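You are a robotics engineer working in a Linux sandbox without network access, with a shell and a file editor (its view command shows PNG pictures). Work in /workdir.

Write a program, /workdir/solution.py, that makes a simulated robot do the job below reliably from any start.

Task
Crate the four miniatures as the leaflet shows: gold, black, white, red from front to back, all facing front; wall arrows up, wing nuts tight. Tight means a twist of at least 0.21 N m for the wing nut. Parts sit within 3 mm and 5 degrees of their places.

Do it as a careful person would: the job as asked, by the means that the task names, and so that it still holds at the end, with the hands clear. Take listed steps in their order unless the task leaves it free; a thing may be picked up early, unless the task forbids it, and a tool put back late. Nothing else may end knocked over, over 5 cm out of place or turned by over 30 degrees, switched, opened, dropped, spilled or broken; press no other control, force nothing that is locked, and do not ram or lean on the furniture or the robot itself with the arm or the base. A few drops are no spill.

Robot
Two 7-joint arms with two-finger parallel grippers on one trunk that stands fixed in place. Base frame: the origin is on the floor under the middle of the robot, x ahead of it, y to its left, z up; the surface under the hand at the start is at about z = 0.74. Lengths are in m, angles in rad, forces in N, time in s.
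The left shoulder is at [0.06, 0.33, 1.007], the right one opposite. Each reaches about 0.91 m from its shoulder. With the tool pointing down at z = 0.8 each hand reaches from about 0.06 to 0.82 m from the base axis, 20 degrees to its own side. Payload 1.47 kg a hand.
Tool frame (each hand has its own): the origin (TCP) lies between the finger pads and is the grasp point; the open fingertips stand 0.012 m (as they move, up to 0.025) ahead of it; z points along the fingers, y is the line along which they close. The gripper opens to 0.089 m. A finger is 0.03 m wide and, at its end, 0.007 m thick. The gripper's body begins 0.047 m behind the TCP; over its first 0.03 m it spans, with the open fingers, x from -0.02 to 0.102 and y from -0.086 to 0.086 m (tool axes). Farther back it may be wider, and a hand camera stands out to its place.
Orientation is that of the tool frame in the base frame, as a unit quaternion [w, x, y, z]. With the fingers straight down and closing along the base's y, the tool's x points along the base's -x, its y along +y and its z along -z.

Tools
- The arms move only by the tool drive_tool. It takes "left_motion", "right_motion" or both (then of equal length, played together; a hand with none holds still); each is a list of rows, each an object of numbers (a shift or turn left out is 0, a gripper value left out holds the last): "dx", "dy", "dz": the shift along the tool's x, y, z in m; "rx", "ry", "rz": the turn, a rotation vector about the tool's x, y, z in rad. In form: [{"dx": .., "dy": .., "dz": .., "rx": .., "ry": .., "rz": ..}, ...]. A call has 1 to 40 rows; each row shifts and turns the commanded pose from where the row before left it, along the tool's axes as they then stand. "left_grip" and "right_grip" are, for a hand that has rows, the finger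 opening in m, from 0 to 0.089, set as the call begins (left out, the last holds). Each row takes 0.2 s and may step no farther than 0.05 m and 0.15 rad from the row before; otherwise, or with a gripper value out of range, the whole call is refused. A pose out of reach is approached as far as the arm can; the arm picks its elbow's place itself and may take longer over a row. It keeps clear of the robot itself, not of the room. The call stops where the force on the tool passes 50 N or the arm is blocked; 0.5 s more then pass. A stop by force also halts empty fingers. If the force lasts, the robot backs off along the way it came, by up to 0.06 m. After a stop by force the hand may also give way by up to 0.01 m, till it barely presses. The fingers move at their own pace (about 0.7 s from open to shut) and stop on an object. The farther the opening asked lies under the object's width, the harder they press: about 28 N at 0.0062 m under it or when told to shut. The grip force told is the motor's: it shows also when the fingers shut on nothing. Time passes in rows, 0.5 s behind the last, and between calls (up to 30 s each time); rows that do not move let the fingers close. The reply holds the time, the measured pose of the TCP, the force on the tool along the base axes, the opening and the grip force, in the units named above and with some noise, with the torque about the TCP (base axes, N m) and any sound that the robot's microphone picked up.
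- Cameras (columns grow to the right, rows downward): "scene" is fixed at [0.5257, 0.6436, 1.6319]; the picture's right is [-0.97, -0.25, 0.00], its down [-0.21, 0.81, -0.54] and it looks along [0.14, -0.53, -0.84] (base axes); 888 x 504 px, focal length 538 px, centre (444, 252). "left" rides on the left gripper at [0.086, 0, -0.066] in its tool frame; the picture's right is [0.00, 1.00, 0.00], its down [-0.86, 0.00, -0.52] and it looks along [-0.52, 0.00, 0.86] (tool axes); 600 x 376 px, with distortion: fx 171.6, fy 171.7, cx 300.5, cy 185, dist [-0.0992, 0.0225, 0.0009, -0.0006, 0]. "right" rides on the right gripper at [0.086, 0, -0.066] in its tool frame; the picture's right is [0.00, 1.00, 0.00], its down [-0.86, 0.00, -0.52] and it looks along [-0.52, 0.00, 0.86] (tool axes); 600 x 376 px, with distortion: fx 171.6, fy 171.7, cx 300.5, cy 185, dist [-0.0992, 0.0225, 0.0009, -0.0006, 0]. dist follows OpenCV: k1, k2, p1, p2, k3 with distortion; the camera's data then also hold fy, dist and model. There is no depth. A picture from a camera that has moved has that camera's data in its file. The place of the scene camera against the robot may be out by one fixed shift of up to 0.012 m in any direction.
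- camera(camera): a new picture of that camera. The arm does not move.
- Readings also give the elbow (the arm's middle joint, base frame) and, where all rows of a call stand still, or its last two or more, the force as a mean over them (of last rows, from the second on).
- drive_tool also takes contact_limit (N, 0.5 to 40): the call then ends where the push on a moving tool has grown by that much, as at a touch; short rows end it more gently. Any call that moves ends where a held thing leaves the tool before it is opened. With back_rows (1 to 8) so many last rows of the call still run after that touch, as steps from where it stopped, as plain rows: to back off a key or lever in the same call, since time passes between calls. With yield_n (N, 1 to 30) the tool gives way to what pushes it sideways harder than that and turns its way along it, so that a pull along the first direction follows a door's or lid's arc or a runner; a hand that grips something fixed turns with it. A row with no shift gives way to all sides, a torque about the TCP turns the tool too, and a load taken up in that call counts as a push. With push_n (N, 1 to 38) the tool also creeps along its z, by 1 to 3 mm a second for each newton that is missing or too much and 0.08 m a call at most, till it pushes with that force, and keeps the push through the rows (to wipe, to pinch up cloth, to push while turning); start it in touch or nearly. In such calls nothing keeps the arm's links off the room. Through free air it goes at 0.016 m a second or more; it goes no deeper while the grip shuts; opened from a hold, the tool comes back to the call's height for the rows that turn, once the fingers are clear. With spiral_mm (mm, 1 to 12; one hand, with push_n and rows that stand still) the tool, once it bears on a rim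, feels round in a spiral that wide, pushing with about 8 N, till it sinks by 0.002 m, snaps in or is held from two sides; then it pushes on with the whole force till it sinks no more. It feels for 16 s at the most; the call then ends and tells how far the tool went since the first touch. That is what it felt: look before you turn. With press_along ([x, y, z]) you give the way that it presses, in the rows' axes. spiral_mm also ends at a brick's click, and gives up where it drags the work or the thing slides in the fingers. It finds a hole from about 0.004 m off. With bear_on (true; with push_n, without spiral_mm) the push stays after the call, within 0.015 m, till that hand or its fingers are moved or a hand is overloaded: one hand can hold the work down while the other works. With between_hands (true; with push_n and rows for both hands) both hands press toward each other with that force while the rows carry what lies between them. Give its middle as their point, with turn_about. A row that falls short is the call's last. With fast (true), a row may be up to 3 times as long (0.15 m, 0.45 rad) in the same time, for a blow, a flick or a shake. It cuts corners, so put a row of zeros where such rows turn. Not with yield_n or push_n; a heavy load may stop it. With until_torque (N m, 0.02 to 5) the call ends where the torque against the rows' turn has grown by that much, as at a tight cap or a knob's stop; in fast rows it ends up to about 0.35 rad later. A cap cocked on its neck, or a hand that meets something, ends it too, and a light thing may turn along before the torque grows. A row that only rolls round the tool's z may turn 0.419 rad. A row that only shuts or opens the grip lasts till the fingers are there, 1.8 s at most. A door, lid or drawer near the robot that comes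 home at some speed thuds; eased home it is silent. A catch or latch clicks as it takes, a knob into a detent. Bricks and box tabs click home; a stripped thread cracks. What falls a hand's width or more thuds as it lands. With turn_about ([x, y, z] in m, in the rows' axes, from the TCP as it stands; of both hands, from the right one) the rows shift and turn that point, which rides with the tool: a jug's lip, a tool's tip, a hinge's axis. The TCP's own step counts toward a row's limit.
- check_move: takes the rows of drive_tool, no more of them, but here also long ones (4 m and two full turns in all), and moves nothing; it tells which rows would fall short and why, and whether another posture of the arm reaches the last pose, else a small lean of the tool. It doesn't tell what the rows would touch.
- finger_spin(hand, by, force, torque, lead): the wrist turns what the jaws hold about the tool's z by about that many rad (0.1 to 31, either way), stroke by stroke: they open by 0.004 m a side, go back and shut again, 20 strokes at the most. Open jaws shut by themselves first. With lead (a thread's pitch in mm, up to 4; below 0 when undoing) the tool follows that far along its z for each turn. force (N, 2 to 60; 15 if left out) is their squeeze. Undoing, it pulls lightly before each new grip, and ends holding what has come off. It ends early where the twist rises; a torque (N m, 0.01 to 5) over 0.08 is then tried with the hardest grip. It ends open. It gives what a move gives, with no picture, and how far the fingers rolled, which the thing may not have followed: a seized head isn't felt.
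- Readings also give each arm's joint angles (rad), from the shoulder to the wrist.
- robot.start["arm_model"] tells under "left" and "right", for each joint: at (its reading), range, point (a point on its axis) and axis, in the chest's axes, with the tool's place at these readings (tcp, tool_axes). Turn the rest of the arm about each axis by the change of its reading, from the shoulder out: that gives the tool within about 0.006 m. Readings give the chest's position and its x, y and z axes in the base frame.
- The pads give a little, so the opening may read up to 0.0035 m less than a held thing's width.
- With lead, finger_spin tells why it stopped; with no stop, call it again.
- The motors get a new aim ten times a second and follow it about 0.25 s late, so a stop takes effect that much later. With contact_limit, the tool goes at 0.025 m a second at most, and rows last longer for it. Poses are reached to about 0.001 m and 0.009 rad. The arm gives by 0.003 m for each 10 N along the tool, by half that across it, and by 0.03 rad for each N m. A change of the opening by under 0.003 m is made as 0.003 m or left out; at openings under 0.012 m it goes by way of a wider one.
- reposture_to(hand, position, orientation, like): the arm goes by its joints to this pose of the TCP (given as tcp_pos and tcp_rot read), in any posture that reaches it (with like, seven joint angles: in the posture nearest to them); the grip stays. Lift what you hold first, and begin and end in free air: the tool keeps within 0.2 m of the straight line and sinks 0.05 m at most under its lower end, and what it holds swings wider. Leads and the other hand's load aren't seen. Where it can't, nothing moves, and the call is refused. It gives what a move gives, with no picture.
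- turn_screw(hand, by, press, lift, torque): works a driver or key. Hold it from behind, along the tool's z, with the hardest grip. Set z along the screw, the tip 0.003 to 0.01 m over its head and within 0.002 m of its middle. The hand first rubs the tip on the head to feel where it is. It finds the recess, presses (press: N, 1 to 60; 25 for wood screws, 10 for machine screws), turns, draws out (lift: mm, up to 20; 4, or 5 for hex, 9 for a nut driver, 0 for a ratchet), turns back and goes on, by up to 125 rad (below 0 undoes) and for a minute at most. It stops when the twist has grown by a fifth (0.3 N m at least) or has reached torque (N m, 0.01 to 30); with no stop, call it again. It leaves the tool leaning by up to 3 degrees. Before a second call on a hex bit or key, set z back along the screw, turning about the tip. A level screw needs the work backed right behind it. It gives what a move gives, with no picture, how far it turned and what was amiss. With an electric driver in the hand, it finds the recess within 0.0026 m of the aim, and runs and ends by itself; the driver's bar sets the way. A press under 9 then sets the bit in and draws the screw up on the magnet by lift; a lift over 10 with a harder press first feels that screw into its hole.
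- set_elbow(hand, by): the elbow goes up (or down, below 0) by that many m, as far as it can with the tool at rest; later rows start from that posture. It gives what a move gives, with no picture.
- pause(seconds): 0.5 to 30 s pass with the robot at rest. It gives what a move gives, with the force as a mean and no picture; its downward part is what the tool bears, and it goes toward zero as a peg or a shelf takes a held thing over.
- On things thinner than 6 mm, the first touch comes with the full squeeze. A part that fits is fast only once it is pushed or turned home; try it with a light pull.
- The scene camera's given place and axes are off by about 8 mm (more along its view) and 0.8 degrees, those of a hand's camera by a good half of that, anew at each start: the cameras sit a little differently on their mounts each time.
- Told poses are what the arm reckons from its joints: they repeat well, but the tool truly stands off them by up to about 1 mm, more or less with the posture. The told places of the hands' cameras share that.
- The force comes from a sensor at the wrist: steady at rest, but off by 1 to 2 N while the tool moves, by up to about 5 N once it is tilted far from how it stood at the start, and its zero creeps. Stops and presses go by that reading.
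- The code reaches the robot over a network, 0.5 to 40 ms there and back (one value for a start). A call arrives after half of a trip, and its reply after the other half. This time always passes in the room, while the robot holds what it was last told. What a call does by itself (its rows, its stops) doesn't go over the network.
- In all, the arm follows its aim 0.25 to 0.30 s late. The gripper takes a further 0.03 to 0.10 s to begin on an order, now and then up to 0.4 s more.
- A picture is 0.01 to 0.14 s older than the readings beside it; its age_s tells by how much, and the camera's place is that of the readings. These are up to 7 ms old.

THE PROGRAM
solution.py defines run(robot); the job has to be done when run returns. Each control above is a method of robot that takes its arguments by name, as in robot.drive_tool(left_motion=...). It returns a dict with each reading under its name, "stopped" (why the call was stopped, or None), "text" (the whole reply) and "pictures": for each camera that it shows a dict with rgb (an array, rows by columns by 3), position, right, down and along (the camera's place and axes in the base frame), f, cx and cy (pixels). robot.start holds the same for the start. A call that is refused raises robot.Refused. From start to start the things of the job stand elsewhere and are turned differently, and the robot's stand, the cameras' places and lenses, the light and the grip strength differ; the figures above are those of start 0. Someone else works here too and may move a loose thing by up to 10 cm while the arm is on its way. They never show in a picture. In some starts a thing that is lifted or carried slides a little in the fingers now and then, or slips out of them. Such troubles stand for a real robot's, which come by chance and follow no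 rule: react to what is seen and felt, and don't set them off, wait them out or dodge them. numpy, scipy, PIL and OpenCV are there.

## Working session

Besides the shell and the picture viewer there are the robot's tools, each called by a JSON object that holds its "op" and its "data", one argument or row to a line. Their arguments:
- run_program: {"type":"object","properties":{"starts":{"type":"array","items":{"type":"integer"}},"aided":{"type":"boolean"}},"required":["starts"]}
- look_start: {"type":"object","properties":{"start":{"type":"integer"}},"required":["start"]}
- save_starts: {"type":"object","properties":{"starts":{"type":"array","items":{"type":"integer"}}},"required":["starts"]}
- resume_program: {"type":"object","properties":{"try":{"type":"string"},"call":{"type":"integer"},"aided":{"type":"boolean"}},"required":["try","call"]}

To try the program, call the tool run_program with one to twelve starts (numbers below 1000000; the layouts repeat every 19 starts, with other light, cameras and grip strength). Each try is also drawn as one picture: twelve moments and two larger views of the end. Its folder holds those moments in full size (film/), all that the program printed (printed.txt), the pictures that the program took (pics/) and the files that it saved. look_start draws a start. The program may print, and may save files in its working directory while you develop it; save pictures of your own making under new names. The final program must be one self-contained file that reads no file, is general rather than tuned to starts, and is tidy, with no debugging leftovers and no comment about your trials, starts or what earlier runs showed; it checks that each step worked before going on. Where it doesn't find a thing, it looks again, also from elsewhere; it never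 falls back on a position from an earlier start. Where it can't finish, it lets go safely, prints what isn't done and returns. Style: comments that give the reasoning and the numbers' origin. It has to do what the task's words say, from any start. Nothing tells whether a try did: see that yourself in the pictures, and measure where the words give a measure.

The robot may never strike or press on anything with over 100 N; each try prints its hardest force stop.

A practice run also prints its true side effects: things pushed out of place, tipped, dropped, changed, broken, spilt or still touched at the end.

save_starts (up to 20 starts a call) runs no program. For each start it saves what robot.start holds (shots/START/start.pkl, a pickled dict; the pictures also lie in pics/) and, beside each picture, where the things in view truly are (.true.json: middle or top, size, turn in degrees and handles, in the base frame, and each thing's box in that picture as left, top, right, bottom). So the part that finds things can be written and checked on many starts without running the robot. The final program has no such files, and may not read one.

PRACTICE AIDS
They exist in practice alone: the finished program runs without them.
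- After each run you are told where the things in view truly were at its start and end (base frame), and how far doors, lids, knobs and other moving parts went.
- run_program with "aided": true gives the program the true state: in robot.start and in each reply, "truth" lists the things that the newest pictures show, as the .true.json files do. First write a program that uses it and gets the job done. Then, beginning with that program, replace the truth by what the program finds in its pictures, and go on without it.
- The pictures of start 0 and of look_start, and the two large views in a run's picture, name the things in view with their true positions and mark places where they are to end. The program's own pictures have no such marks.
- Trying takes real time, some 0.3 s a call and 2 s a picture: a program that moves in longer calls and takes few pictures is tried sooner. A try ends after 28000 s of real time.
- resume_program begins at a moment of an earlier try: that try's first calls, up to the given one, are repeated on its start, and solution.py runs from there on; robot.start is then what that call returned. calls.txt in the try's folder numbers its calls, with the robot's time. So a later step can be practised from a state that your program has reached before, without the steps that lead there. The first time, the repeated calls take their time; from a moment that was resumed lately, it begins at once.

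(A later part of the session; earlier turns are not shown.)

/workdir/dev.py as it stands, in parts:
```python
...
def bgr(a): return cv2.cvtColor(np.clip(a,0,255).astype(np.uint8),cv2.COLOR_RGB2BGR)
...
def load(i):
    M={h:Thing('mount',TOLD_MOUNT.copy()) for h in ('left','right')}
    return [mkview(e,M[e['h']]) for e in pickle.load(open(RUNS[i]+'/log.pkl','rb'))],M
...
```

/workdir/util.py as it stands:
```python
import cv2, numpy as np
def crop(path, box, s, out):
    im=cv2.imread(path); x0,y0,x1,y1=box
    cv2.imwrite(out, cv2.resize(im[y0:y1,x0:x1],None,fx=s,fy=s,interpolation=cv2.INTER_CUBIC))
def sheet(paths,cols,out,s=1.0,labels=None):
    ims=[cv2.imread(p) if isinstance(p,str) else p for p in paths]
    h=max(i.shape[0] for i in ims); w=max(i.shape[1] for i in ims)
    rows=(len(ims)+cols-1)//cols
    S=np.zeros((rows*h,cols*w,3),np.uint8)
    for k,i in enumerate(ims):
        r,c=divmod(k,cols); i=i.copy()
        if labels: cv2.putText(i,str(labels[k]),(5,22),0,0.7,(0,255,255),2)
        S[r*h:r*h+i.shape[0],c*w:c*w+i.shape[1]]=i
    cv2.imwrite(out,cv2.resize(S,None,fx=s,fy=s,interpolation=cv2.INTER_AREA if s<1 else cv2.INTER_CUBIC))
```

```bash
cd /workdir; cut -c1-190 runs/014_start8/log.txt | sed -n 12,200p
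```

```text
  46.2 cpu 19.8 refined [array([  1.29,  -6.07,  -6.94, -11.69,  -0.91,  -0.49]), array([0.24, 1.92, 3.52, 7.51, 6.37, 2.84])]
  46.2 cpu 20.0 MOVE black comb None left cost 0.0 lean 0 open 0.04 0.04 11 10 from [342.15 -99.87 760.74]
  67.2 cpu 20.1    confirm 0.86 324 [-0.44  0.38 -0.28  0.89  0.54 -0.18] views [16]
  72.8 cpu 20.1    down [ 0.2  -0.29  0.83 -2.29 -0.09 -2.51] [ 0.  -0.1  0.7] None q3 0.05
  73.8 cpu 20.1    shut 16.8 [-0.1  0.1  0.5] 23.0
  80.1 cpu 20.2    held 0.58 189 [ 0.05  0.    0.34 -0.46  3.15  0.36] width 16.8
  82.2 cpu 20.3    held 0.61 189 [-0.12 -0.14  0.22  0.49  5.43 -1.37] width 16.8
  82.2 cpu 20.4    crate 0.80 1777 [-0.36  0.75  0.16  0.55 -0.09  1.92] views [18]
  87.4 cpu 20.4    held 0.59 189 [-0.04 -0.19  0.29 -2.03  4.17 -1.96] width 16.8
  87.4 cpu 20.6    crate 0.77 1157 [ 0.11 -0.4  -0.42 -3.17  0.69 -0.49] views [19]
  96.4 cpu 20.6    lowered [-0.64  1.95 -3.05] [ 0.29  0.49 -0.34] [0.2 0.2 1. ] [-0.02  0.09  0.  ] stopped in row 12 (left hand): the force on the tool changed by as much as was asked; the
  97.4 cpu 20.6    open [0.1 0.1 0.6]
 101.9 cpu 20.7    crate 0.80 2120 [ 0.03  0.07  0.31  2.76 -0.56 -0.18] views [20]
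 101.9 cpu 20.8     black comb 0.80 369 [ 1.12 39.89 23.31 -0.94 -6.12 -0.55]
 101.9 cpu 20.8    PLACED black comb tries 1 off 1.7 mm 0.4 deg
 101.9 cpu 20.8 SAVED 0
 101.9 cpu 21.2 MOVE black comb None right cost 0.0 lean 0 open 0.04 0.04 11 10 from [ 342.14 -157.86  760.78]
 109.2 cpu 21.3    confirm 0.86 326 [-0.53 -0.   -0.47  0.53  0.44 -1.55] views [21]
 114.6 cpu 21.3    down [ 0.16 -0.08  0.17  0.15  0.83  0.19] [-0.3 -0.1  0.2] None q3 0.03
 115.8 cpu 21.3    shut 17.2 [0.  0.  1.9] 22.4
 122.1 cpu 21.4    held 0.50 192 [-0.39 -0.01 -0.3  -0.17  2.86  0.6 ] width 16.8
 124.5 cpu 21.4    held 0.58 191 [-0.54  0.12 -0.47 -0.05  4.77  2.52] width 16.8
 124.5 cpu 21.5    crate 0.81 1467 [ 0.2  -0.63 -0.6  -0.98  0.21 -0.76] views [23]
 129.7 cpu 21.6    held 0.67 192 [-0.55 -0.52 -0.5   3.56  4.1  -1.43] width 16.8
 129.7 cpu 21.7    crate 0.80 792 [-0.33  0.14 -0.12  2.3  -0.32 -0.18] views [24]
 134.0 cpu 21.7    lowered [ 0.88  2.55 -3.39] [ 0.24 -0.28  0.29] [ 0.1 -0.1  0.4] [ 0.02  0.   -0.01] stopped in row 13 (right hand): the force on the tool changed by as much as was asked;
 135.0 cpu 21.7    open [-0.2  0.   0. ]
 139.3 cpu 21.9    crate 0.77 1860 [ 0.26 -0.1   0.16 -1.42  0.37 -0.27] views [25]
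 139.3 cpu 21.9     black comb 0.77 344 [  1.82 -39.43  24.96   9.87   8.99   4.75]
 139.3 cpu 21.9    PLACED black comb tries 1 off 3.6 mm 0.8 deg
 139.3 cpu 21.9 SAVED 1
 139.3 cpu 22.1 MOVE miniature red left cost 0.0 lean 0 open 0.027000000000000003 0.027000000000000003 11 9 from [387.46 220.46 792.35]
 147.7 cpu 22.2    confirm 0.81 163 [-0.65 -0.43  0.85  0.5   0.64  1.21] views [26]
 153.2 cpu 22.2    down [ 0.01 -0.83  0.04 -0.17 -1.03  2.89] [0.3 0.3 0.2] None q3 -0.01
 154.6 cpu 22.2    shut 12.9 [0.1 0.2 0.1] 22.6
 160.9 cpu 22.2    held 0.85 126 [ 0.82 -0.34  0.99 -4.48 -4.22 -7.02] width 12.9
 162.6 cpu 22.3    held 0.81 126 [  1.18  -0.27   1.18  -6.66  -6.5  -10.9 ] width 12.9
 162.6 cpu 22.4    crate 0.74 1656 [ 0.04  0.32 -0.1  -3.24  0.69  1.63] views [28]
 162.6 cpu 22.4     black comb 0.82 308 [ 0.61 40.73 22.27 21.78  2.56  5.26]
 162.6 cpu 22.5     black comb 0.79 382 [  0.65 -39.86  22.77  -1.71   5.81   0.2 ]
 166.4 cpu 22.5    held 0.81 127 [  1.66  -0.17   1.38  -5.41 -10.35 -12.47] width 12.9
 166.4 cpu 22.6    crate 0.76 1471 [ 0.13  0.53  0.49  3.87 -0.41 -1.3 ] views [29]
 166.4 cpu 22.7     black comb 0.84 290 [ 0.47 40.43 21.69  7.24  5.35  3.27]
 166.4 cpu 22.7     black comb 0.86 332 [  0.26 -39.67  21.8   -5.9    5.8    3.16]
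 173.5 cpu 22.7    lowered [-2.35  1.   -2.69] [0.5  0.09 1.37] [0.2 0.  0.8] [-0.06  0.05  0.  ] stopped in row 6 (left hand): the force on the tool changed by as much as was asked; the com
 174.4 cpu 22.7    open [ 0.3 -0.1  0.2]
 178.8 cpu 22.9    crate 0.77 1923 [ 0.04 -0.28  0.18 -3.12  0.35  0.42] views [30]
 178.8 cpu 22.9     miniature 0.79 163 [   47.3     -0.2     34.65   -17.57    -3.96 -1568.49]
 178.8 cpu 22.9    PLACED miniature tries 1 off 2.7 mm 0.9 deg
 178.8 cpu 22.9 SAVED 2
 178.8 cpu 23.1 MOVE miniature white left cost 0.0 lean 0 open 0.027000000000000003 0.022 11 9 from [547.32 220.4  792.76]
 185.3 cpu 23.2    confirm 0.86 163 [-0.26 -0.68  0.6  -2.8  -0.55 -2.03] views [31]
 190.9 cpu 23.2    down [ 0.12 -0.04  0.07 -1.2  -2.68 -1.48] [-0.3 -0.3  0.4] None q3 -0.04
 191.8 cpu 23.2    shut 13.3 [-0.3 -0.2  0.7] 22.8
 198.2 cpu 23.2    held 0.81 125 [ 1.13  0.03  0.88  4.4  -7.73 -2.46] width 12.9
 200.2 cpu 23.3    held 0.83 126 [  2.04   0.03   1.13   3.37 -14.65  -3.87] width 12.9
 200.2 cpu 23.4    crate 0.75 1852 [-0.17  0.39 -0.26  0.4  -1.01 -0.89] views [33]
 200.2 cpu 23.4     black comb 0.78 184 [ 0.21 40.63 21.46  5.88  4.24 12.97]
 200.2 cpu 23.5     black comb 0.78 249 [  0.65 -39.37  20.72   5.91   8.77   1.45]
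 205.0 cpu 23.5    held 0.87 125 [  2.17  -0.06   1.33   2.76 -15.29  -2.86] width 12.9
 205.0 cpu 23.6    crate 0.76 1419 [ 0.16 -0.47  0.2   1.51 -0.7   0.44] views [34]
 205.0 cpu 23.6     black comb 0.81 203 [-0.11 40.41 21.26 -4.76  8.68  6.38]
 205.0 cpu 23.7     black comb 0.84 223 [  0.41 -39.12  21.24  10.04   7.83   4.17]
 216.4 cpu 23.7    lowered [-6.08  2.56  1.92] [ 0.29 -0.31  1.64] [0.  0.1 0.7] [-0.1   0.03  0.01] stopped in row 5 (left hand): the force on the tool changed by as much as was asked; the 
 217.3 cpu 23.7    open [ 0.1 -0.1  0.5]
 221.7 cpu 23.8    crate 0.76 1883 [ 0.25  0.31 -0.12 -0.61 -0.44 -1.18] views [35]
 221.7 cpu 23.9     miniature 0.92 161 [   16.33     0.19    34.07    -3.16    -3.82 -1562.04]
 221.7 cpu 23.9    PLACED miniature tries 1 off 2.1 mm 0.6 deg
 221.7 cpu 23.9 SAVED 3
 221.7 cpu 24.2 MOVE miniature black left cost 0.0 lean 0 open 0.027000000000000003 0.022 11 9 from [307.08 220.68 791.85]
 227.3 cpu 24.2    confirm 0.81 163 [ 0.1  -0.23  1.01 -3.11  0.42 -1.93] views [36]
 232.8 cpu 24.2    down [ 0.72 -0.5   0.31  1.59  0.99 -1.67] [0.  0.1 0.2] None q3 -0.01
 233.8 cpu 24.2    shut 12.9 [ 0.  -0.1  0.3] 23.2
 240.1 cpu 24.3    held 0.80 125 [-0.14 -0.14  1.34 -2.08 -2.32 -7.75] width 12.9
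 241.9 cpu 24.3    held 0.72 125 [ -0.    -0.15   1.46  -4.74  -4.09 -11.32] width 12.9
 241.9 cpu 24.4    crate 0.76 1671 [-0.24 -0.29 -0.16 -2.26  2.73  1.28] views [38]
 241.9 cpu 24.5     black comb 0.73 133 [-0.77 41.65 17.93 -5.43  4.09  2.05]
 241.9 cpu 24.5     black comb 0.75 199 [  0.87 -39.65  21.81  12.45   5.72  -0.12]
 245.6 cpu 24.5    held 0.76 127 [  0.92  -0.03   2.03  -3.46  -8.16 -11.49] width 12.9
 245.6 cpu 24.6    crate 0.76 1307 [-0.34  0.1   0.2   2.41 -2.94 -0.59] views [39]
 245.6 cpu 24.7     black comb 0.83 128 [-0.63 41.23 20.04 -7.21  9.05  6.06]
 245.6 cpu 24.7     black comb 0.84 156 [  0.42 -39.42  21.51  11.42   7.64   3.14]
 257.0 cpu 24.7    lowered [-1.36  3.81 -4.24] [0.75 0.19 2.09] [0.1 0.  0.6] [-0.07  0.04 -0.01] stopped in row 5 (left hand): the force on the tool changed by as much as was asked; the com
 257.9 cpu 24.7    open [ 0.1 -0.2  0.3]
 262.3 cpu 24.8    crate 0.76 1705 [ 0.24  0.23 -0.44 -0.89  2.95  1.36] views [40]
 262.3 cpu 24.9     miniature 0.74 163 [  -17.31     0.05    35.35   -15.65    -1.56 -1549.09]
 262.3 cpu 24.9    PLACED miniature tries 1 off 3.5 mm 1.5 deg
 262.3 cpu 24.9 SAVED 4
 262.3 cpu 25.3 MOVE miniature gold left cost 0.0 lean 0 open 0.027000000000000003 0.018000000000000002 11 9 from [467.44 220.61 792.71]
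 267.4 cpu 25.4    confirm 0.75 163 [-0.17 -0.21  0.73  3.84 -1.01 -4.02] views [41]
 272.7 cpu 25.4    down [-0.2  -0.58  0.22 -3.71 -3.59 -6.47] [0.  0.1 0. ] None q3 0.01
 273.9 cpu 25.4    shut 13.3 [-0.1  0.3  0.2] 23.2
 280.2 cpu 25.4    held 0.80 126 [ 1.07  0.08  0.39  0.99 -6.44 -4.89] width 12.9
 282.3 cpu 25.4    held 0.81 126 [  2.32  -0.03   1.06  -0.36 -15.89  -6.41] width 12.9
 282.3 cpu 25.6    crate 0.76 1338 [-0.42  0.15  0.69  1.18  0.29 -1.17] views [43]
 282.3 cpu 25.6     black comb 0.71 31 [-0.17 40.23 19.69 -7.3   8.27  9.63]
 282.3 cpu 25.6     black comb 0.76 119 [  0.7  -41.3   22.68  -0.42  14.87  -7.67]
 286.9 cpu 25.7    held 0.85 126 [  2.37  -0.07   1.09  -1.62 -15.87  -7.35] width 12.9
 286.9 cpu 25.8    crate 0.75 1038 [ 0.55 -0.35 -0.33  0.36 -3.52  0.5 ] views [44]
 286.9 cpu 25.8     black comb 0.84 35 [-1.04 40.02 21.26 -5.93 18.02  6.85]
 286.9 cpu 25.8     black comb 0.84 74 [  0.32 -40.61  22.05 -11.45   9.08  -3.02]
 293.9 cpu 25.8    lowered [-5.47  3.55 -4.62] [ 0.67 -0.53  1.4 ] [0.2 0.2 0.8] [-0.09  0.09 -0.01] stopped in row 6 (left hand): the force on the tool changed by as much as was asked; the 
 294.8 cpu 25.8    open [0.2 0.3 0. ]
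 299.2 cpu 26.0    crate 0.80 1444 [-0.18  0.17 -0.16 -0.87  0.11 -1.1 ] views [45]
 299.2 cpu 26.0     miniature 0.85 161 [  -48.61    -0.2     34.11    -6.98    -0.89 -1551.35]
 299.2 cpu 26.0    PLACED miniature tries 1 off 2.2 mm 1.2 deg
 299.2 cpu 26.0 SAVED 5
 299.2 cpu 26.4 MOVE blue comb None right cost 0.2 lean 10 open 0.04 0.04 11 6 from [507.11 -99.68 759.78]
 307.2 cpu 26.5    confirm 0.96 106 [-0.13  0.01 -0.22 -0.05 -0.18 -0.8 ] views [46]
 312.7 cpu 26.5    down [-0.26  0.64  0.44 -1.87 -1.68 -1.16] [-0.3  0.3  0.2] None q3 -0.01
 313.9 cpu 26.5    shut 16.8 [-0.7  0.1  2.6] 22.8
 320.2 cpu 26.5    held 0.43 51 [ 0.34  0.17  0.07 -2.28 -6.74  0.67] width 16.8
 324.4 cpu 26.6    held 0.53 51 [ 0.28  0.27 -0.28 -3.67 -2.16  1.52] width 16.8
 324.4 cpu 26.7    crate 0.82 1019 [-0.19 -1.   -0.11  0.18  1.33 -0.38] views [48]
 324.4 cpu 26.7     miniature 0.85 93 [  -16.27     1.56    32.3    -10.45     2.55 -1549.94]
 324.4 cpu 26.7     miniature 0.74 66 [   47.42     1.44    33.15    -4.65   -25.9  -1554.15]
 324.4 cpu 26.8     miniature 0.78 61 [  -48.57     1.34    34.88   -14.28   -13.05 -1555.86]
 324.4 cpu 26.8     miniature 0.84 87 [   16.91     1.95    32.55     0.35    -5.77 -1557.68]
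 327.2 cpu 26.8    held 0.47 51 [ 0.04  0.03 -0.49 -0.71 -0.56  0.32] width 16.8
 327.2 cpu 26.9    crate 0.84 961 [-0.05  0.01  0.16  0.29  0.6   0.79] views [49]
 327.2 cpu 27.0     miniature 0.76 142 [  -16.15     0.89    30.59   -12.64     4.98 -1549.9 ]
 327.2 cpu 27.0     miniature 0.72 48 [   46.99     1.96    33.32     0.64   -52.41 -1541.87]
 327.2 cpu 27.0     miniature 0.70 102 [  -48.36     0.94    32.03    -5.09    -0.44 -1554.78]
 327.2 cpu 27.0     miniature 0.79 86 [   16.4      2.6     32.1     -1.55     6.69 -1556.49]
 339.6 cpu 27.0    lowered [ 3.68  2.32 -5.5 ] [ 0.52  0.59 -1.89] [-0.5  0.5  4. ] [-0.07  0.08  0.02] None q3 0.07
 340.6 cpu 27.0    open [-0.5  0.4  1.9]
 344.3 cpu 27.2    crate 0.80 1195 [-0.11  0.13 -0.19  1.01  1.59 -0.33] views [50]
 344.3 cpu 27.2     blue comb 0.91 106 [  -0.39   40.24  107.94    8.27   -3.09 3138.53]
 344.3 cpu 27.2    PLACED blue comb tries 1 off 0.4 mm 0.4 deg
 344.3 cpu 27.2 SAVED 6
 344.3 cpu 27.3 MOVE blue comb None right cost 0.0 lean 0 open 0.04 0.04 11 6 from [ 500.02 -176.67  760.04]
 351.7 cpu 27.4    confirm 0.89 124 [-0.42  0.26 -0.43 -1.07 -0.32 -4.01] views [51]
 357.2 cpu 27.4    down [-0.03 -0.48  0.47  2.61 -0.07 -3.33] [-0.2  0.4  0.3] None q3 0.00
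 358.4 cpu 27.4    shut 16.8 [-1.2  0.1  2.7] 22.7
 364.7 cpu 27.4    held 0.36 76 [-0.13 -0.1  -0.72  1.03  2.5  -0.76] width 16.8
 366.1 cpu 27.5    held 0.54 75 [-0.21 -0.36 -0.73  6.08  0.8  -2.65] width 16.8
 366.1 cpu 27.6    crate 0.80 1017 [ 0.24 -0.23 -0.1  -1.64 -2.82  1.35] views [53]
 366.1 cpu 27.6     miniature 0.86 55 [  -17.14     2.1     30.72   -11.69    -2.36 -1547.22]
 366.1 cpu 27.6     miniature 0.70 200 [   47.69     0.76    31.87   -32.19   -29.04 -1549.15]
 366.1 cpu 27.6     miniature 0.86 55 [  -48.71     1.29    31.19    -5.73    -4.73 -1553.84]
 366.1 cpu 27.7     miniature 0.67 80 [   16.86     2.12    32.54    10.72    -0.04 -1557.72]
 368.7 cpu 27.7    held 0.50 77 [ 0.29 -0.53 -3.41  9.08 -9.64 -2.98] width 16.8
 368.7 cpu 27.8    crate 0.81 969 [-0.05  0.34 -0.04  0.5   1.23 -0.33] views [54]
 368.7 cpu 27.9     miniature 0.84 58 [  -17.44     1.85    31.84   -13.32     6.52 -1554.2 ]
 368.7 cpu 27.9     miniature 0.72 155 [   47.98     0.99    32.2     -6.02    -4.57 -1558.46]
 368.7 cpu 27.9     miniature 0.77 35 [  -49.33     1.96    30.74    -5.73   -10.45 -1551.8 ]
 368.7 cpu 27.9     miniature 0.69 81 [   15.33     2.06    30.29     4.84     4.32 -1558.36]
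 380.7 cpu 27.9    lowered [ 2.71 -7.61 -3.16] [0.68 0.99 0.48] [-0.3  0.4  1.9] [-0.05 -0.11  0.01] stopped in row 8 (right hand): the force on the tool changed by as much as was asked; the
 381.7 cpu 27.9    open [-0.1  0.3  0.1]
 385.2 cpu 28.1    crate 0.79 1160 [-0.07 -0.25  0.18 -0.82 -0.03  0.27] views [55]
 385.2 cpu 28.1     blue comb 0.88 129 [ -0.1  -38.36 107.98  -6.08  -0.93  -4.27]
 385.2 cpu 28.1    PLACED blue comb tries 1 off 1.7 mm 0.4 deg
 385.2 cpu 28.1 SAVED 7
 385.2 cpu 28.2 MOVE wall None left cost 0.0 lean 0 open 0.019 0.019 8 10 from [307.04 385.58 803.33]
 393.4 cpu 28.3    confirm 0.80 164 [-0.42  0.23 -0.01  5.43 -0.2  -1.88] views [56]
 398.9 cpu 28.3    down [ 0.31 -0.5   0.67 -0.13  1.24 -2.27] [ 0.5 -0.1  0.2] None q3 -0.05
 400.1 cpu 28.3    shut 5.1 [0.7 0.2 0.5] 21.5
 405.2 cpu 28.3    held 0.86 124 [-1.18 -0.1   0.38 -0.56  5.09 -0.13] width 4.7
 408.4 cpu 28.4    held 0.66 124 [-0.69 -0.22  0.65 -2.08  2.84 -1.58] width 4.7
 408.4 cpu 28.5    crate 0.76 784 [ 0.89  0.58 -0.02 -3.98 -3.02  1.4 ] views [58]
 411.3 cpu 28.5    held 0.75 124 [ 0.4  -0.35  1.25 -2.95 -3.76 -1.45] width 4.7
 411.3 cpu 28.6    crate 0.76 777 [-0.73  0.57  0.15  4.17  1.79 -1.29] views [59]
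 428.1 cpu 28.7    lowered [-4.91  0.01 -2.04] [ 0.69 -0.37  0.7 ] [-0.1 -0.7  0.3] [-0.11  0.09  0.04] stopped in row 8 (left hand): the force on the tool changed by as much as was asked; t
 429.0 cpu 28.7    open [0.3 0.4 0.1]
 433.4 cpu 28.8    crate 0.79 1068 [ 0.6  -0.1   0.29 -1.19 -0.15 -0.09] views [60]
 433.4 cpu 28.8     wall 0.96 104 [   76.81    -0.18    22.37    -4.44    -6.04 -1570.16]
 433.4 cpu 28.8    PLACED wall tries 1 off 0.5 mm 0.4 deg
 433.4 cpu 28.8 SAVED 8
 433.4 cpu 29.1 MOVE wall None left cost 1.0 lean 0 open 0.019 0.019 8 10 from [387.08 385.46 802.94]
 438.7 cpu 29.1    confirm 0.78 163 [-0.81 -0.01 -0.09  2.17  0.23 -2.29] views [61]
 444.0 cpu 29.1    down [-0.07 -0.37  0.52 -1.53 -1.81 -0.91] [0.2 0.2 0.5] None q3 -0.02
 445.2 cpu 29.1    shut 4.7 [0.3 0.3 0.6] 22.4
 450.3 cpu 29.2    held 0.86 119 [ 0.08 -0.07 -0.   -0.42 -1.82 -0.51] width 4.7
 453.1 cpu 29.2    held 0.85 119 [ 0.17 -0.22  0.91 -2.13  3.01 -2.79] width 4.7
 453.1 cpu 29.3    crate 0.81 807 [ 0.49  0.01  0.24  2.04 -2.75 -1.48] views [63]
 456.2 cpu 29.4    held 0.86 119 [ 0.32 -0.18  1.4  -0.1   2.94 -0.96] width 4.7
 456.2 cpu 29.5    crate 0.81 807 [-0.26 -0.44 -0.05 -1.56  0.51 -0.13] views [64]
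 472.7 cpu 29.5    lowered [ 1.07 -3.24  2.17] [ 0.09 -0.32  0.6 ] [0.6 0.2 0.7] [ 0.01  0.13 -0.01] stopped in row 7 (left hand): the force on the tool changed by as much as was asked; the 
 473.7 cpu 29.5    open [ 0.5 -0.5  1.8]
 478.2 cpu 29.6    crate 0.82 1032 [ 0.37 -0.13  0.08  1.08 -2.16 -0.13] views [65]
 478.2 cpu 29.6     wall 0.96 102 [    0.74   -76.76    22.29    -5.88    -0.61 -3139.07]
 478.2 cpu 29.6    PLACED wall tries 1 off 1.0 mm 0.3 deg
 478.2 cpu 29.6 SAVED 9
 478.2 cpu 29.9 MOVE wall None left cost 1.0 lean 0 open 0.019 0.019 8 10 from [467.2  385.63 803.2 ]
 486.4 cpu 29.9    confirm 0.95 162 [ 0.83 -0.03 -0.14  1.5  -0.18  0.53] views [66]
 491.8 cpu 29.9    down [ 0.2   0.63  0.67  2.91 -2.04  2.9 ] [ 0.2 -0.1 -0.3] None q3 -0.03
 492.7 cpu 29.9    shut 5.1 [0.1 0.  0.1] 21.3
 497.9 cpu 30.0    held 0.85 119 [-0.29 -0.17  0.42 -0.67  2.74 -0.13] width 4.7
 499.7 cpu 30.0    held 0.74 119 [-0.31 -0.16  0.51 -0.18  0.32 -1.1 ] width 4.7
```

View /workdir/runs/014_start8/film.png

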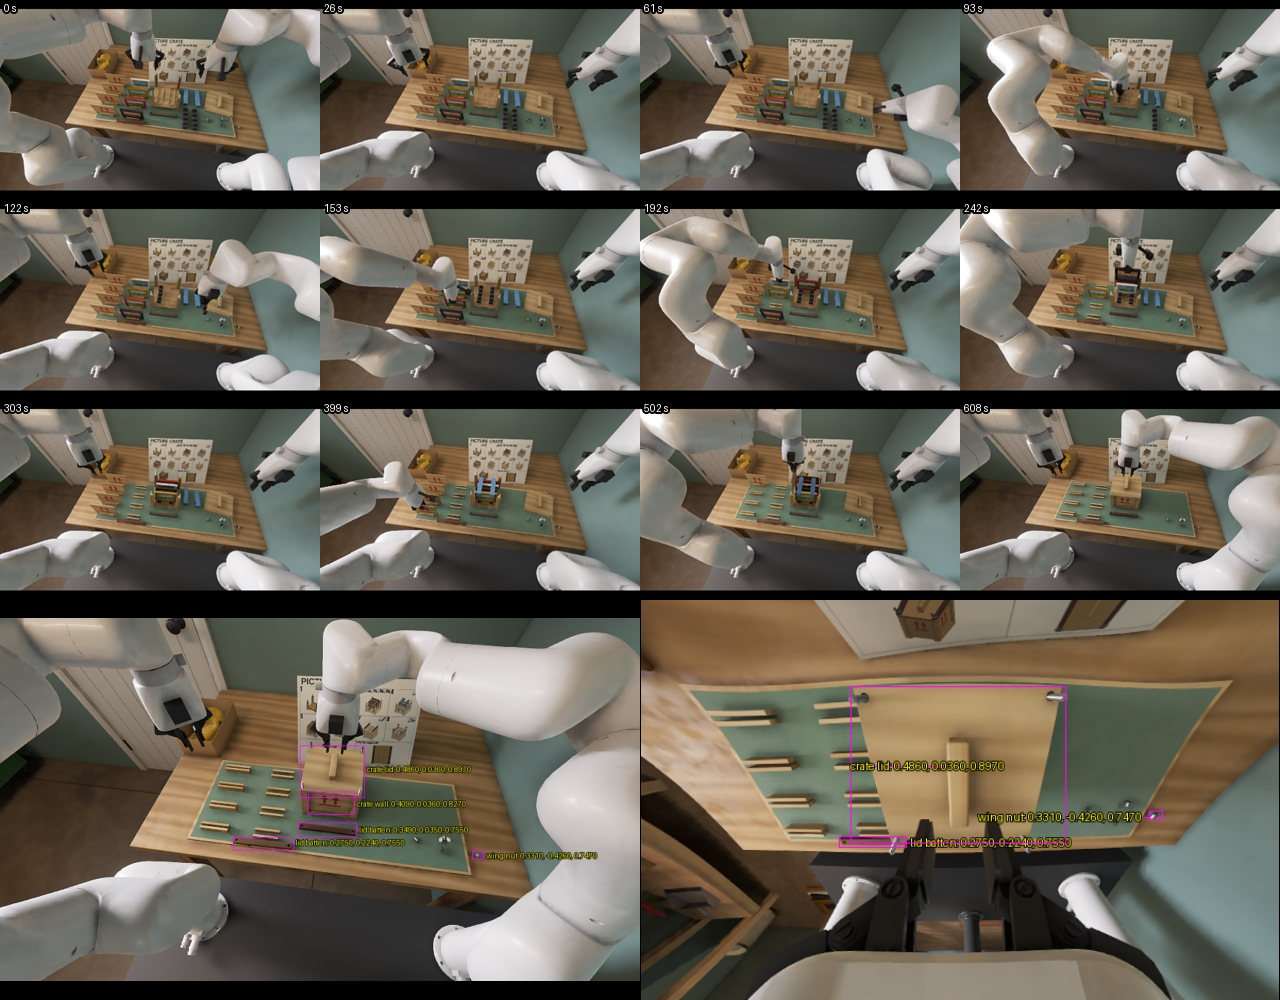

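```bash
cd /workdir; cut -c1-150 runs/014_start8/log.txt | sed -n '201,$p'; echo ==========; grep -v -e "black comb 0" -e "crate 0" runs/014_start12/log.txt | cut -c1-130 | sed -n '26,$p' | grep -v -e open -e SAVED -e down -e shut | head -120
```

```text
 499.7 cpu 30.1    crate 0.75 555 [-1.17  0.54  0.23  1.84  5.58  3.08] views [68]
 501.9 cpu 30.2    held 0.81 119 [-0.04 -0.24  0.54 -1.02 -1.47 -2.3 ] width 4.7
 501.9 cpu 30.3    crate 0.74 548 [ 0.04 -0.36 -0.33 -0.06  0.05  0.44] views [69]
 518.8 cpu 30.3    lowered [-2.87 -0.3   3.42] [ 0.65  0.69 -0.39] [ 0.1 -0.2  0.4] [ 0.    0.16 -0.01] stopped in row 8 (left hand): the force on the
 519.7 cpu 30.3    open [0.5 1.  1. ]
 524.3 cpu 30.4    crate 0.77 819 [-0.01 -0.19 -0.29 -4.1   1.64  0.84] views [70]
 524.3 cpu 30.4     wall 0.81 100 [   -0.12    76.43    21.67     2.93     3.89 -3141.29]
 524.3 cpu 30.4    PLACED wall tries 1 off 0.4 mm 0.2 deg
 524.3 cpu 30.4 SAVED 10
 524.3 cpu 30.5 MOVE wall None left cost 0.0 lean 0 open 0.019 0.019 5 10 from [547.35 385.86 803.22]
 529.8 cpu 30.6    confirm 0.76 164 [-0.75 -0.32 -0.08  0.94  0.64  0.1 ] views [71]
 535.1 cpu 30.6    down [ 0.48 -0.2   0.39  0.47  0.95 -3.73] [ 0.3  0.4 -0.2] None q3 -0.01
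 536.1 cpu 30.6    shut 4.7 [0.2 0.6 0. ] 21.8
 540.0 cpu 30.6    held 0.88 124 [-0.87 -0.17  0.53 -1.04  5.1  -0.75] width 4.7
 543.3 cpu 30.7    held 0.88 124 [ 0.06 -0.08  1.05 -0.41  0.55  0.26] width 4.7
 543.3 cpu 30.8    crate 0.75 601 [-0.06 -0.46  0.36 -2.49 -0.13 -4.28] views [73]
 546.4 cpu 30.8    held 0.82 124 [ 0.31 -0.2   1.2  -1.64 -1.19  0.35] width 4.7
 546.4 cpu 30.9    crate 0.76 546 [ 0.56  0.91 -0.33  4.06 -3.37 -0.42] views [74]
 563.0 cpu 30.9    lowered [-1.95  5.16  1.92] [ 0.03 -0.14 -0.41] [-0.1 -0.3  0.4] [-0.07  0.    0.02] stopped in row 8 (left hand): the force on the
 564.0 cpu 30.9    open [-0.5 -0.3 -0.3]
 568.3 cpu 31.0    crate 0.72 793 [ 0.16 -0.26 -0.09 -2.79 -1.44 -1.88] views [75]
 568.3 cpu 31.0     wall 0.98 102 [  -76.98     0.49    22.43    -4.91     2.83 -1569.79]
 568.3 cpu 31.0    PLACED wall tries 1 off 0.7 mm 0.3 deg
 568.3 cpu 31.0 SAVED 11
 568.3 cpu 31.1 MOVE lid None right cost 0.0 lean 0 open 0.032 0.032 5 5 from [ 491.89 -325.52  762.86]
 574.8 cpu 31.2    confirm 0.85 351 [ 0.17 -0.43 -0.6   7.15  0.23  1.18] views [76]
 580.3 cpu 31.2    down [0.17 0.45 0.2  4.91 0.81 4.32] [-0.1  0.2 -0.1] None q3 0.00
 581.5 cpu 31.2    shut 19.9 [-0.4  0.7  0.4] 23.4
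 585.4 cpu 31.2    held 0.74 272 [  0.41   0.25   0.23 -11.6   -3.53  -0.29] width 19.9
 592.6 cpu 31.4    held 0.60 548 [  1.24  -0.59  -2.84 -17.75  -9.42   1.47] width 19.9
 592.6 cpu 31.6    crate 0.70 318 [-0.17 -0.84 -0.85  0.36 -1.09  1.62] views [78, 79]
 594.5 cpu 31.6    held 0.72 274 [ 1.28 -0.21 -4.9   0.58 -7.73  1.06] width 19.9
 594.5 cpu 31.9    crate 0.00 0 [0. 0. 0. 0. 0. 0.] views [80]
 603.4 cpu 31.9    lowered [0.5  2.36 2.88] [0.45 0.68 1.74] [-0.2 -0.2  1. ] [-0.03  0.23  0.  ] stopped in row 6 (right hand): the force on the tool
 604.4 cpu 31.9    open [ 0.1  0.2 -0.1]
 607.7 cpu 32.1    crate 0.76 144 [-0.59 -0.14 -0.16  1.38  4.49  3.25] views [81]
 607.7 cpu 32.1     lid 0.83 327 [   0.54    1.26  135.37   -5.29   14.64 3139.76]
 607.7 cpu 32.1    PLACED lid tries 1 off 2.0 mm 0.6 deg
 607.7 cpu 32.1 SAVED 12
 607.7 cpu 34.0 Traceback (most recent call last):
  File "solution.py", line 1634, in run
    c.install(*step); save(c,'step%d'%k); note('SAVED',k)
    ~~~~~~~~~^^^^^^^
  File "solution.py", line 1599, in install
    raise Trouble(f"no way for a {kind}")
<run_path>.Trouble: no way for a batten

==========
 137.5 cpu 23.8    held 0.44 191 [-0.58  0.16 -0.23 -1.99  7.17  0.81] width 16.4
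 139.4 cpu 23.9    held 0.50 191 [-0.72 -0.02 -0.38  2.76  7.98 -1.11] width 16.4
 144.0 cpu 24.1    held 0.57 190 [-0.49 -0.66 -0.25  9.72  5.09 -5.47] width 16.4
 148.7 cpu 24.2    lowered [0.88 1.09 4.07] [0.27 0.11 0.01] [-0.3 -0.7  0.9] [0.09 0.01 0.01] stopped in row 14 (right hand): the
 154.4 cpu 24.3    PLACED black comb tries 1 off 1.7 mm 0.6 deg
 163.2 cpu 24.6    confirm 0.77 142 [-1.42  0.07  0.71  1.69  0.24  0.59] views [30]
 176.2 cpu 24.7    held 0.82 125 [-0.38 -0.12  0.74  1.6   4.62 -5.93] width 12.8
 178.5 cpu 24.7    held 0.79 126 [-0.06 -0.05  0.92  2.48  2.48 -5.15] width 12.8
 182.8 cpu 25.0    held 0.71 125 [ 0.63  0.09  1.25  2.99 -3.21 -9.16] width 12.8
 190.3 cpu 25.1    lowered [ 0.1  -1.4  -3.58] [ 0.32 -0.47  0.6 ] [0.7 0.2 0.8] [-0.07  0.04  0.  ] stopped in row 8 (left hand):
 195.6 cpu 25.3     miniature 0.80 98 [   48.08    -0.62    34.       5.76    -4.68 -1561.67]
 195.6 cpu 25.3    PLACED miniature tries 1 off 2.1 mm 0.6 deg
 202.2 cpu 25.6    confirm 0.80 141 [-1.35 -0.03  1.13 -1.89  0.03 -0.2 ] views [35]
 214.9 cpu 25.6    held 0.73 123 [-0.17  0.02  0.46  4.76 -0.3  -3.36] width 12.8
 216.1 cpu 25.7    held 0.79 125 [ 0.43  0.1   0.86  4.03 -4.62 -4.8 ] width 12.8
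 220.2 cpu 25.9    held 0.81 125 [ 0.58  0.04  0.77  2.38 -5.87 -6.07] width 12.8
 227.7 cpu 26.0    lowered [ 1.38 -1.16 -2.41] [ 0.67 -0.5   0.8 ] [0.4 0.  0.7] [-0.05 -0.01  0.  ] stopped in row 8 (left hand):
 233.0 cpu 26.2     miniature 0.85 103 [   16.26     0.32    33.66     5.49     1.96 -1556.16]
 233.0 cpu 26.2    PLACED miniature tries 1 off 1.7 mm 0.9 deg
 239.1 cpu 26.6    confirm 0.69 142 [-1.4   0.16  1.    1.26  0.26  0.49] views [40]
 252.0 cpu 26.6    held 0.80 125 [ 0.59 -0.19  1.79  1.59  4.   -7.52] width 12.8
 254.2 cpu 26.7    held 0.76 125 [ 1.36 -0.03  2.3   3.03 -2.61 -7.14] width 12.8
 258.2 cpu 26.9    held 0.66 125 [ 1.71  0.01  2.26  2.05 -6.43 -7.34] width 12.8
 269.9 cpu 27.1    lowered [-1.19 -1.03 -2.13] [ 0.39 -0.67  2.04] [0.9 0.2 0.5] [-0.09 -0.03 -0.1 ] stopped in row 6 (left hand):
 275.2 cpu 27.2     miniature 0.74 103 [  -16.12     0.79    33.34    -2.18    -0.24 -1541.39]
 275.2 cpu 27.2    PLACED miniature tries 1 off 1.6 mm 1.7 deg
 280.5 cpu 27.5    confirm 0.71 140 [-1.51  0.59  0.28  5.83  0.   -3.72] views [45]
 293.4 cpu 27.5    held 0.69 125 [-2.32  0.32 -0.61  1.38 16.05  1.57] width 12.8
 294.6 cpu 27.6    held 0.81 125 [-2.53  0.49 -0.4   0.84 21.68  3.5 ] width 12.8
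 298.4 cpu 27.7    held 0.70 125 [-2.93  0.78 -2.01  5.5  21.68  1.83] width 12.8
 310.9 cpu 27.9    lowered [ 6.89 -3.28  0.69] [ 0.07 -0.69 -3.24] [ 0.  -0.4  2.6] [0.16 0.02 0.01] None q3 0.04
 316.3 cpu 28.1     miniature 0.83 98 [  -48.1     -1.23    30.8     19.      10.82 -1568.28]
 316.3 cpu 28.1    PLACED miniature tries 1 off 2.4 mm 1.1 deg
 325.8 cpu 28.2    confirm 0.86 133 [-0.46  0.04  0.16  0.13 -0.31 -1.7 ] views [50]
 338.9 cpu 28.3    held 0.50 76 [-0.03 -0.57 -0.34  6.56 -0.73 -5.04] width 16.8
 341.1 cpu 28.4    held 0.50 76 [-0.08 -0.43 -0.37  4.95  0.23 -2.69] width 16.8
 341.1 cpu 28.5     miniature 0.74 102 [  -16.43     1.      31.59   -10.08    -4.32 -1555.97]
 341.1 cpu 28.5     miniature 0.69 277 [   47.53    -0.07    32.47    -6.25     2.6  -1556.7 ]
 341.1 cpu 28.6     miniature 0.86 101 [  -49.42    -1.72    31.45    11.13    18.6  -1573.26]
 341.1 cpu 28.6     miniature 0.84 140 [   17.13     1.24    33.66     0.97   -11.   -1555.89]
 344.7 cpu 28.6    held 0.35 75 [-0.05 -0.55 -0.29  5.28  0.58 -3.27] width 16.8
 344.7 cpu 28.8     miniature 0.78 110 [  -17.22     1.06    31.23    -8.46     0.2  -1551.62]
 344.7 cpu 28.8     miniature 0.73 249 [   47.84    -0.05    31.8     -0.44    -4.85 -1557.53]
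 344.7 cpu 28.8     miniature 0.79 82 [  -50.23    -3.4     30.41    12.69    14.48 -1583.72]
 344.7 cpu 28.8     miniature 0.84 144 [   15.71     0.81    31.87    -5.96    -1.75 -1554.84]
 352.3 cpu 28.9    lowered [ 5.21 -4.1  -0.59] [ 0.48  0.79 -1.05] [-0.5 -0.2  4.1] [0.06 0.07 0.  ] None q3 0.01
 358.1 cpu 29.0     blue comb 0.86 133 [ -0.55  41.07 108.94   0.89  -6.76  -2.37]
 358.1 cpu 29.0    PLACED blue comb tries 1 off 1.6 mm 0.4 deg
 363.2 cpu 29.1    confirm 0.85 133 [-0.34 -0.02  0.15 -0.63 -0.22 -0.78] views [55]
 376.4 cpu 29.2    held 0.39 77 [ 0.27 -0.66 -0.49  8.27 -2.71 -3.64] width 16.8
 377.7 cpu 29.2    held 0.47 77 [  0.98  -0.94   0.35  11.11 -11.76  -5.09] width 16.8
 377.7 cpu 29.4     miniature 0.81 54 [  -16.94     1.67    30.86   -10.52    -2.53 -1551.45]
 377.7 cpu 29.4     miniature 0.66 198 [   48.19     0.76    31.47     8.75     5.27 -1565.74]
 377.7 cpu 29.4     miniature 0.95 46 [  -50.1     -1.51    31.01     1.45    15.26 -1577.31]
 377.7 cpu 29.4     miniature 0.79 71 [   17.9      1.16    32.38     9.58   -23.19 -1562.25]
 380.5 cpu 29.5    held 0.31 77 [ 0.56 -0.84 -0.07  9.36 -6.35 -4.26] width 16.8
 380.5 cpu 29.6     miniature 0.76 65 [  -17.07     1.35    31.6     -9.82     3.29 -1559.45]
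 380.5 cpu 29.6     miniature 0.70 180 [   47.8      0.46    31.9      2.44     1.18 -1560.67]
 380.5 cpu 29.7     miniature 0.82 27 [  -50.1     -1.51    31.01     1.45    15.26 -1577.31]
 380.5 cpu 29.7     miniature 0.75 82 [   16.83     1.22    32.28     4.72    -4.18 -1563.13]
 387.8 cpu 29.7    lowered [ 1.31 -9.12  0.8 ] [0.45 0.59 0.73] [-0.9 -0.4  1.9] [ 0.08 -0.15  0.  ] stopped in row 7 (right hand)
 392.5 cpu 29.9     blue comb 0.88 133 [  0.07 -38.38 109.6   -0.27  -9.69   2.2 ]
 392.5 cpu 29.9    PLACED blue comb tries 1 off 2.3 mm 0.6 deg
 401.6 cpu 30.2    confirm 0.80 102 [-1.31 -0.3  -0.02  3.4  -0.01 -2.08] views [60]
 413.3 cpu 30.2    held 0.82 51 [-0.43 -0.03  0.24  2.27  6.66 -0.48] width 4.8
 416.0 cpu 30.3    held 0.82 51 [ 0.13 -0.04  0.53  2.74  0.54 -0.6 ] width 4.8
 418.6 cpu 30.5    held 0.76 51 [ 0.38 -0.04  0.79  2.81 -2.96 -0.2 ] width 4.8
 432.8 cpu 30.6    lowered [-4.89 -1.57 -0.07] [0.22 0.64 1.03] [-0.3 -0.6  1.3] [-0.03 -0.03  0.01] stopped in row 7 (left hand):
 438.9 cpu 30.8     wall 0.84 132 [   76.07    -0.88    23.1      9.76    -6.37 -1572.16]
 438.9 cpu 30.8    PLACED wall tries 1 off 1.8 mm 0.6 deg
 446.2 cpu 31.2    confirm 0.88 102 [-0.81  0.24  0.16 -2.68 -0.19 -1.84] views [65]
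 458.1 cpu 31.2    held 0.75 47 [ 0.94  0.04  0.77 -2.76 -4.57 -0.56] width 4.8
 460.5 cpu 31.3    held 0.79 49 [-0.38  0.01  1.77 -0.8   1.9  -0.89] width 4.8
 462.6 cpu 31.4    held 0.87 49 [-1.34  0.02  2.4  -0.85 10.07 -0.72] width 4.8
 471.8 cpu 31.5    lowered [-2.7  -2.84 -0.67] [ 0.33  0.11 17.38] [ 3.6 -1.  -0.8] [ 0.05 -0.12  0.05] stopped in row 25 (left ha
 476.5 cpu 31.5    held 0.91 47 [-1.89  0.01  2.61 -0.68 19.17 -0.8 ] width 4.8
 486.1 cpu 31.7    lowered [6.59 2.6  5.53] [ -0.74   0.21 110.55] [ 0.4  0.  -0.4] [0.05 0.04 0.  ] stopped in row 3 (left hand):
 488.5 cpu 31.7    held 0.88 49 [-1.71  0.02  2.69 -0.85 14.82 -2.13] width 4.8
 498.1 cpu 31.8    lowered [-1.36  3.4  -4.2 ] [  0.61   0.29 109.45] [ 0.4 -0.3  0. ] [0.05 0.05 0.01] stopped in row 3 (left han
 500.7 cpu 31.8    held 0.84 49 [-1.31  0.01  2.31 -0.26  5.92 -2.45] width 4.8
 509.0 cpu 32.0    lowered [-0.76 -1.1   1.23] [ -0.43   0.82 105.66] [-0.1  1.2 -0.5] [ 0.24  0.03 -0.11] stopped in row 4 (left 
 511.6 cpu 32.0    held 0.73 49 [-1.13  0.03  2.76 -2.05  8.84 -2.39] width 5.2
 517.9 cpu 32.1    lowered [ 1.79 -7.39  0.1 ] [  0.28  -0.16 105.01] [ 0.4  1.1 -0.4] [ 0.12 -0.02 -0.08] stopped in row 4 (left 
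 520.4 cpu 32.1    held 0.79 51 [-1.56  0.03  3.55 -1.81 10.16 -2.99] width 5.2
 527.7 cpu 32.2    lowered [-2.74  5.57 -4.21] [ -0.07  -0.85 104.95] [ 0.6 -0.4 -0.1] [0.05 0.08 0.02] stopped in row 4 (left han
 530.2 cpu 32.3    held 0.81 53 [-0.44  0.02  2.73 -1.03 -0.85 -2.1 ] width 5.2
 540.0 cpu 32.4    lowered [ 0.76 -2.18 -2.89] [ -0.23   1.26 103.77] [0.8 1.2 1.4] [ 0.15  0.08 -0.09] stopped in row 4 (left han
 542.5 cpu 32.4    held 0.84 50 [ 0.49  0.01  2.25 -1.06 -6.65 -1.66] width 5.2
 548.8 cpu 32.5    lowered [-2.87 -1.3   2.13] [ -0.8    0.05 101.52] [ 0.3  0.8 -0.2] [ 0.11  0.01 -0.06] stopped in row 5 (left 
 551.5 cpu 32.5    held 0.83 47 [  1.14  -0.01   1.4    0.24 -10.43  -3.25] width 4.8
 558.0 cpu 32.7    lowered [ 5.16  6.   -1.55] [  0.12  -1.04 100.56] [ 0.3 -0.2 -0.1] [0.05 0.05 0.01] stopped in row 5 (left han
 560.8 cpu 32.7    held 0.82 52 [  1.89   0.01   0.95  -0.87 -13.48  -2.26] width 5.2
 568.6 cpu 32.8    lowered [ 4.44 -1.9  -4.41] [-0.21  1.16 97.51] [ 0.5  1.4 -0.8] [ 0.21  0.01 -0.11] stopped in row 6 (left han
 571.4 cpu 32.8    held 0.80 47 [  1.65   0.01   0.88  -1.05 -15.94  -2.88] width 5.2
 578.8 cpu 33.0    lowered [ 0.75  1.25 -0.  ] [ 0.32  0.03 98.3 ] [0.8 0.3 0.9] [ 0.18  0.06 -0.05] stopped in row 5 (left hand):
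 581.5 cpu 33.0    held 0.80 48 [  2.4    0.     0.66  -0.64 -20.33  -2.72] width 5.2
 591.7 cpu 33.1    lowered [-4.49  0.01  6.46] [-0.28 -0.37 97.98] [ 0.5  1.4 -0.2] [ 0.23 -0.01 -0.12] stopped in row 6 (left han
 594.5 cpu 33.2    held 0.82 47 [  2.18   0.01   0.25  -1.52 -13.18  -2.44] width 5.2
 602.4 cpu 33.3    lowered [ 2.74 -2.77 -0.21] [-0.2   1.1  95.75] [1.6 1.7 0.8] [ 0.23  0.04 -0.15] stopped in row 6 (left hand):
 605.2 cpu 33.3    held 0.76 52 [  2.73   0.01   0.32  -1.13 -17.61  -1.78] width 5.2
 615.4 cpu 33.5    lowered [-5.96  1.93  3.53] [-1.   -1.18 95.23] [-0.1  0.3  0. ] [ 0.15  0.06 -0.04] stopped in row 6 (left han
 617.0 cpu 33.5 Traceback (most recent call last):
  File "solution.py", line 1634, in run
    ~~~~~~~~~^^^^^^^
  File "solution.py", line 1603, in install
    self.insert(part, move, chosen)
    ~~~~~~~~~~~^^^^^^^^^^^^^^^^^^^^
  File "solution.py", line 1559, in insert
    raise Trouble(f"the {part.kind} doesn't go in")
<run_path>.Trouble: the wall doesn't go in
```

View /workdir/runs/014_start12/film.png

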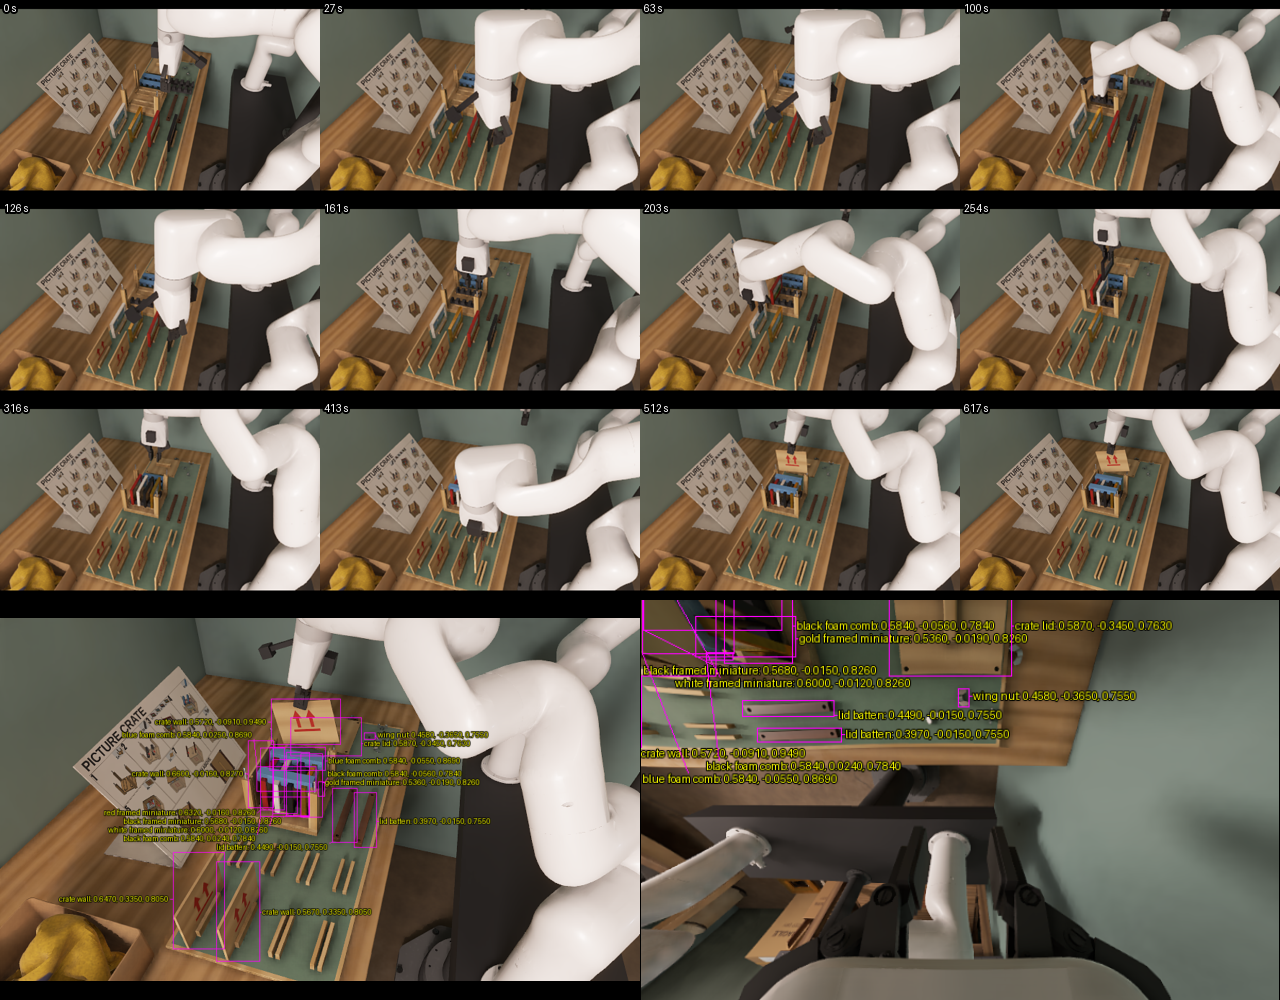

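```bash
cd /workdir; cat > t17.py <<'E'
# show views of a run: python t17.py RUNDIR n n n ...
from dev import *
d=sys.argv[1]; ims=[]
for n in sys.argv[2:]:
    e=pickle.load(open('%s/views/%03d.pkl'%(d,int(n)),'rb')); ims.append(bgr(e['rgb']))
sheet(ims,2,'v/a.png',1.2 if len(ims)<=4 else 1,sys.argv[2:])
E
grep -n "views" runs/014_start12/log.txt | sed -n '/44[0-9]\./,$p' | cut -c1-120 | head -8; python t17.py runs/014_start12 66 68 69 81
```

```text
182: 446.2 cpu 31.2    confirm 0.88 102 [-0.81  0.24  0.16 -2.68 -0.19 -1.84] views [65]
187: 460.5 cpu 31.4    crate 0.71 720 [ 0.13 -1.16  0.5   2.04 -1.6   4.28] views [67]
189: 462.6 cpu 31.5    crate 0.65 652 [-0.14  0.22 -0.44  1.02 -5.52 -5.55] views [68]
192: 476.5 cpu 31.6    crate 0.70 664 [-0.43 -0.88  0.65 -1.51 -0.45 -5.63] views [69]
195: 488.5 cpu 31.8    crate 0.66 664 [-0.16  0.42 -0.44  0.95 -0.42 -2.21] views [70]
198: 500.7 cpu 31.9    crate 0.65 678 [-0.63 -0.49 -0.03 -1.51  3.26 -1.76] views [71]
201: 511.6 cpu 32.1    crate 0.68 686 [-0.12  0.21 -0.04 -0.8   1.36  1.2 ] views [72]
204: 520.4 cpu 32.2    crate 0.68 669 [ 0.5   0.48 -0.57  4.49 -2.1   1.71] views [73]
```

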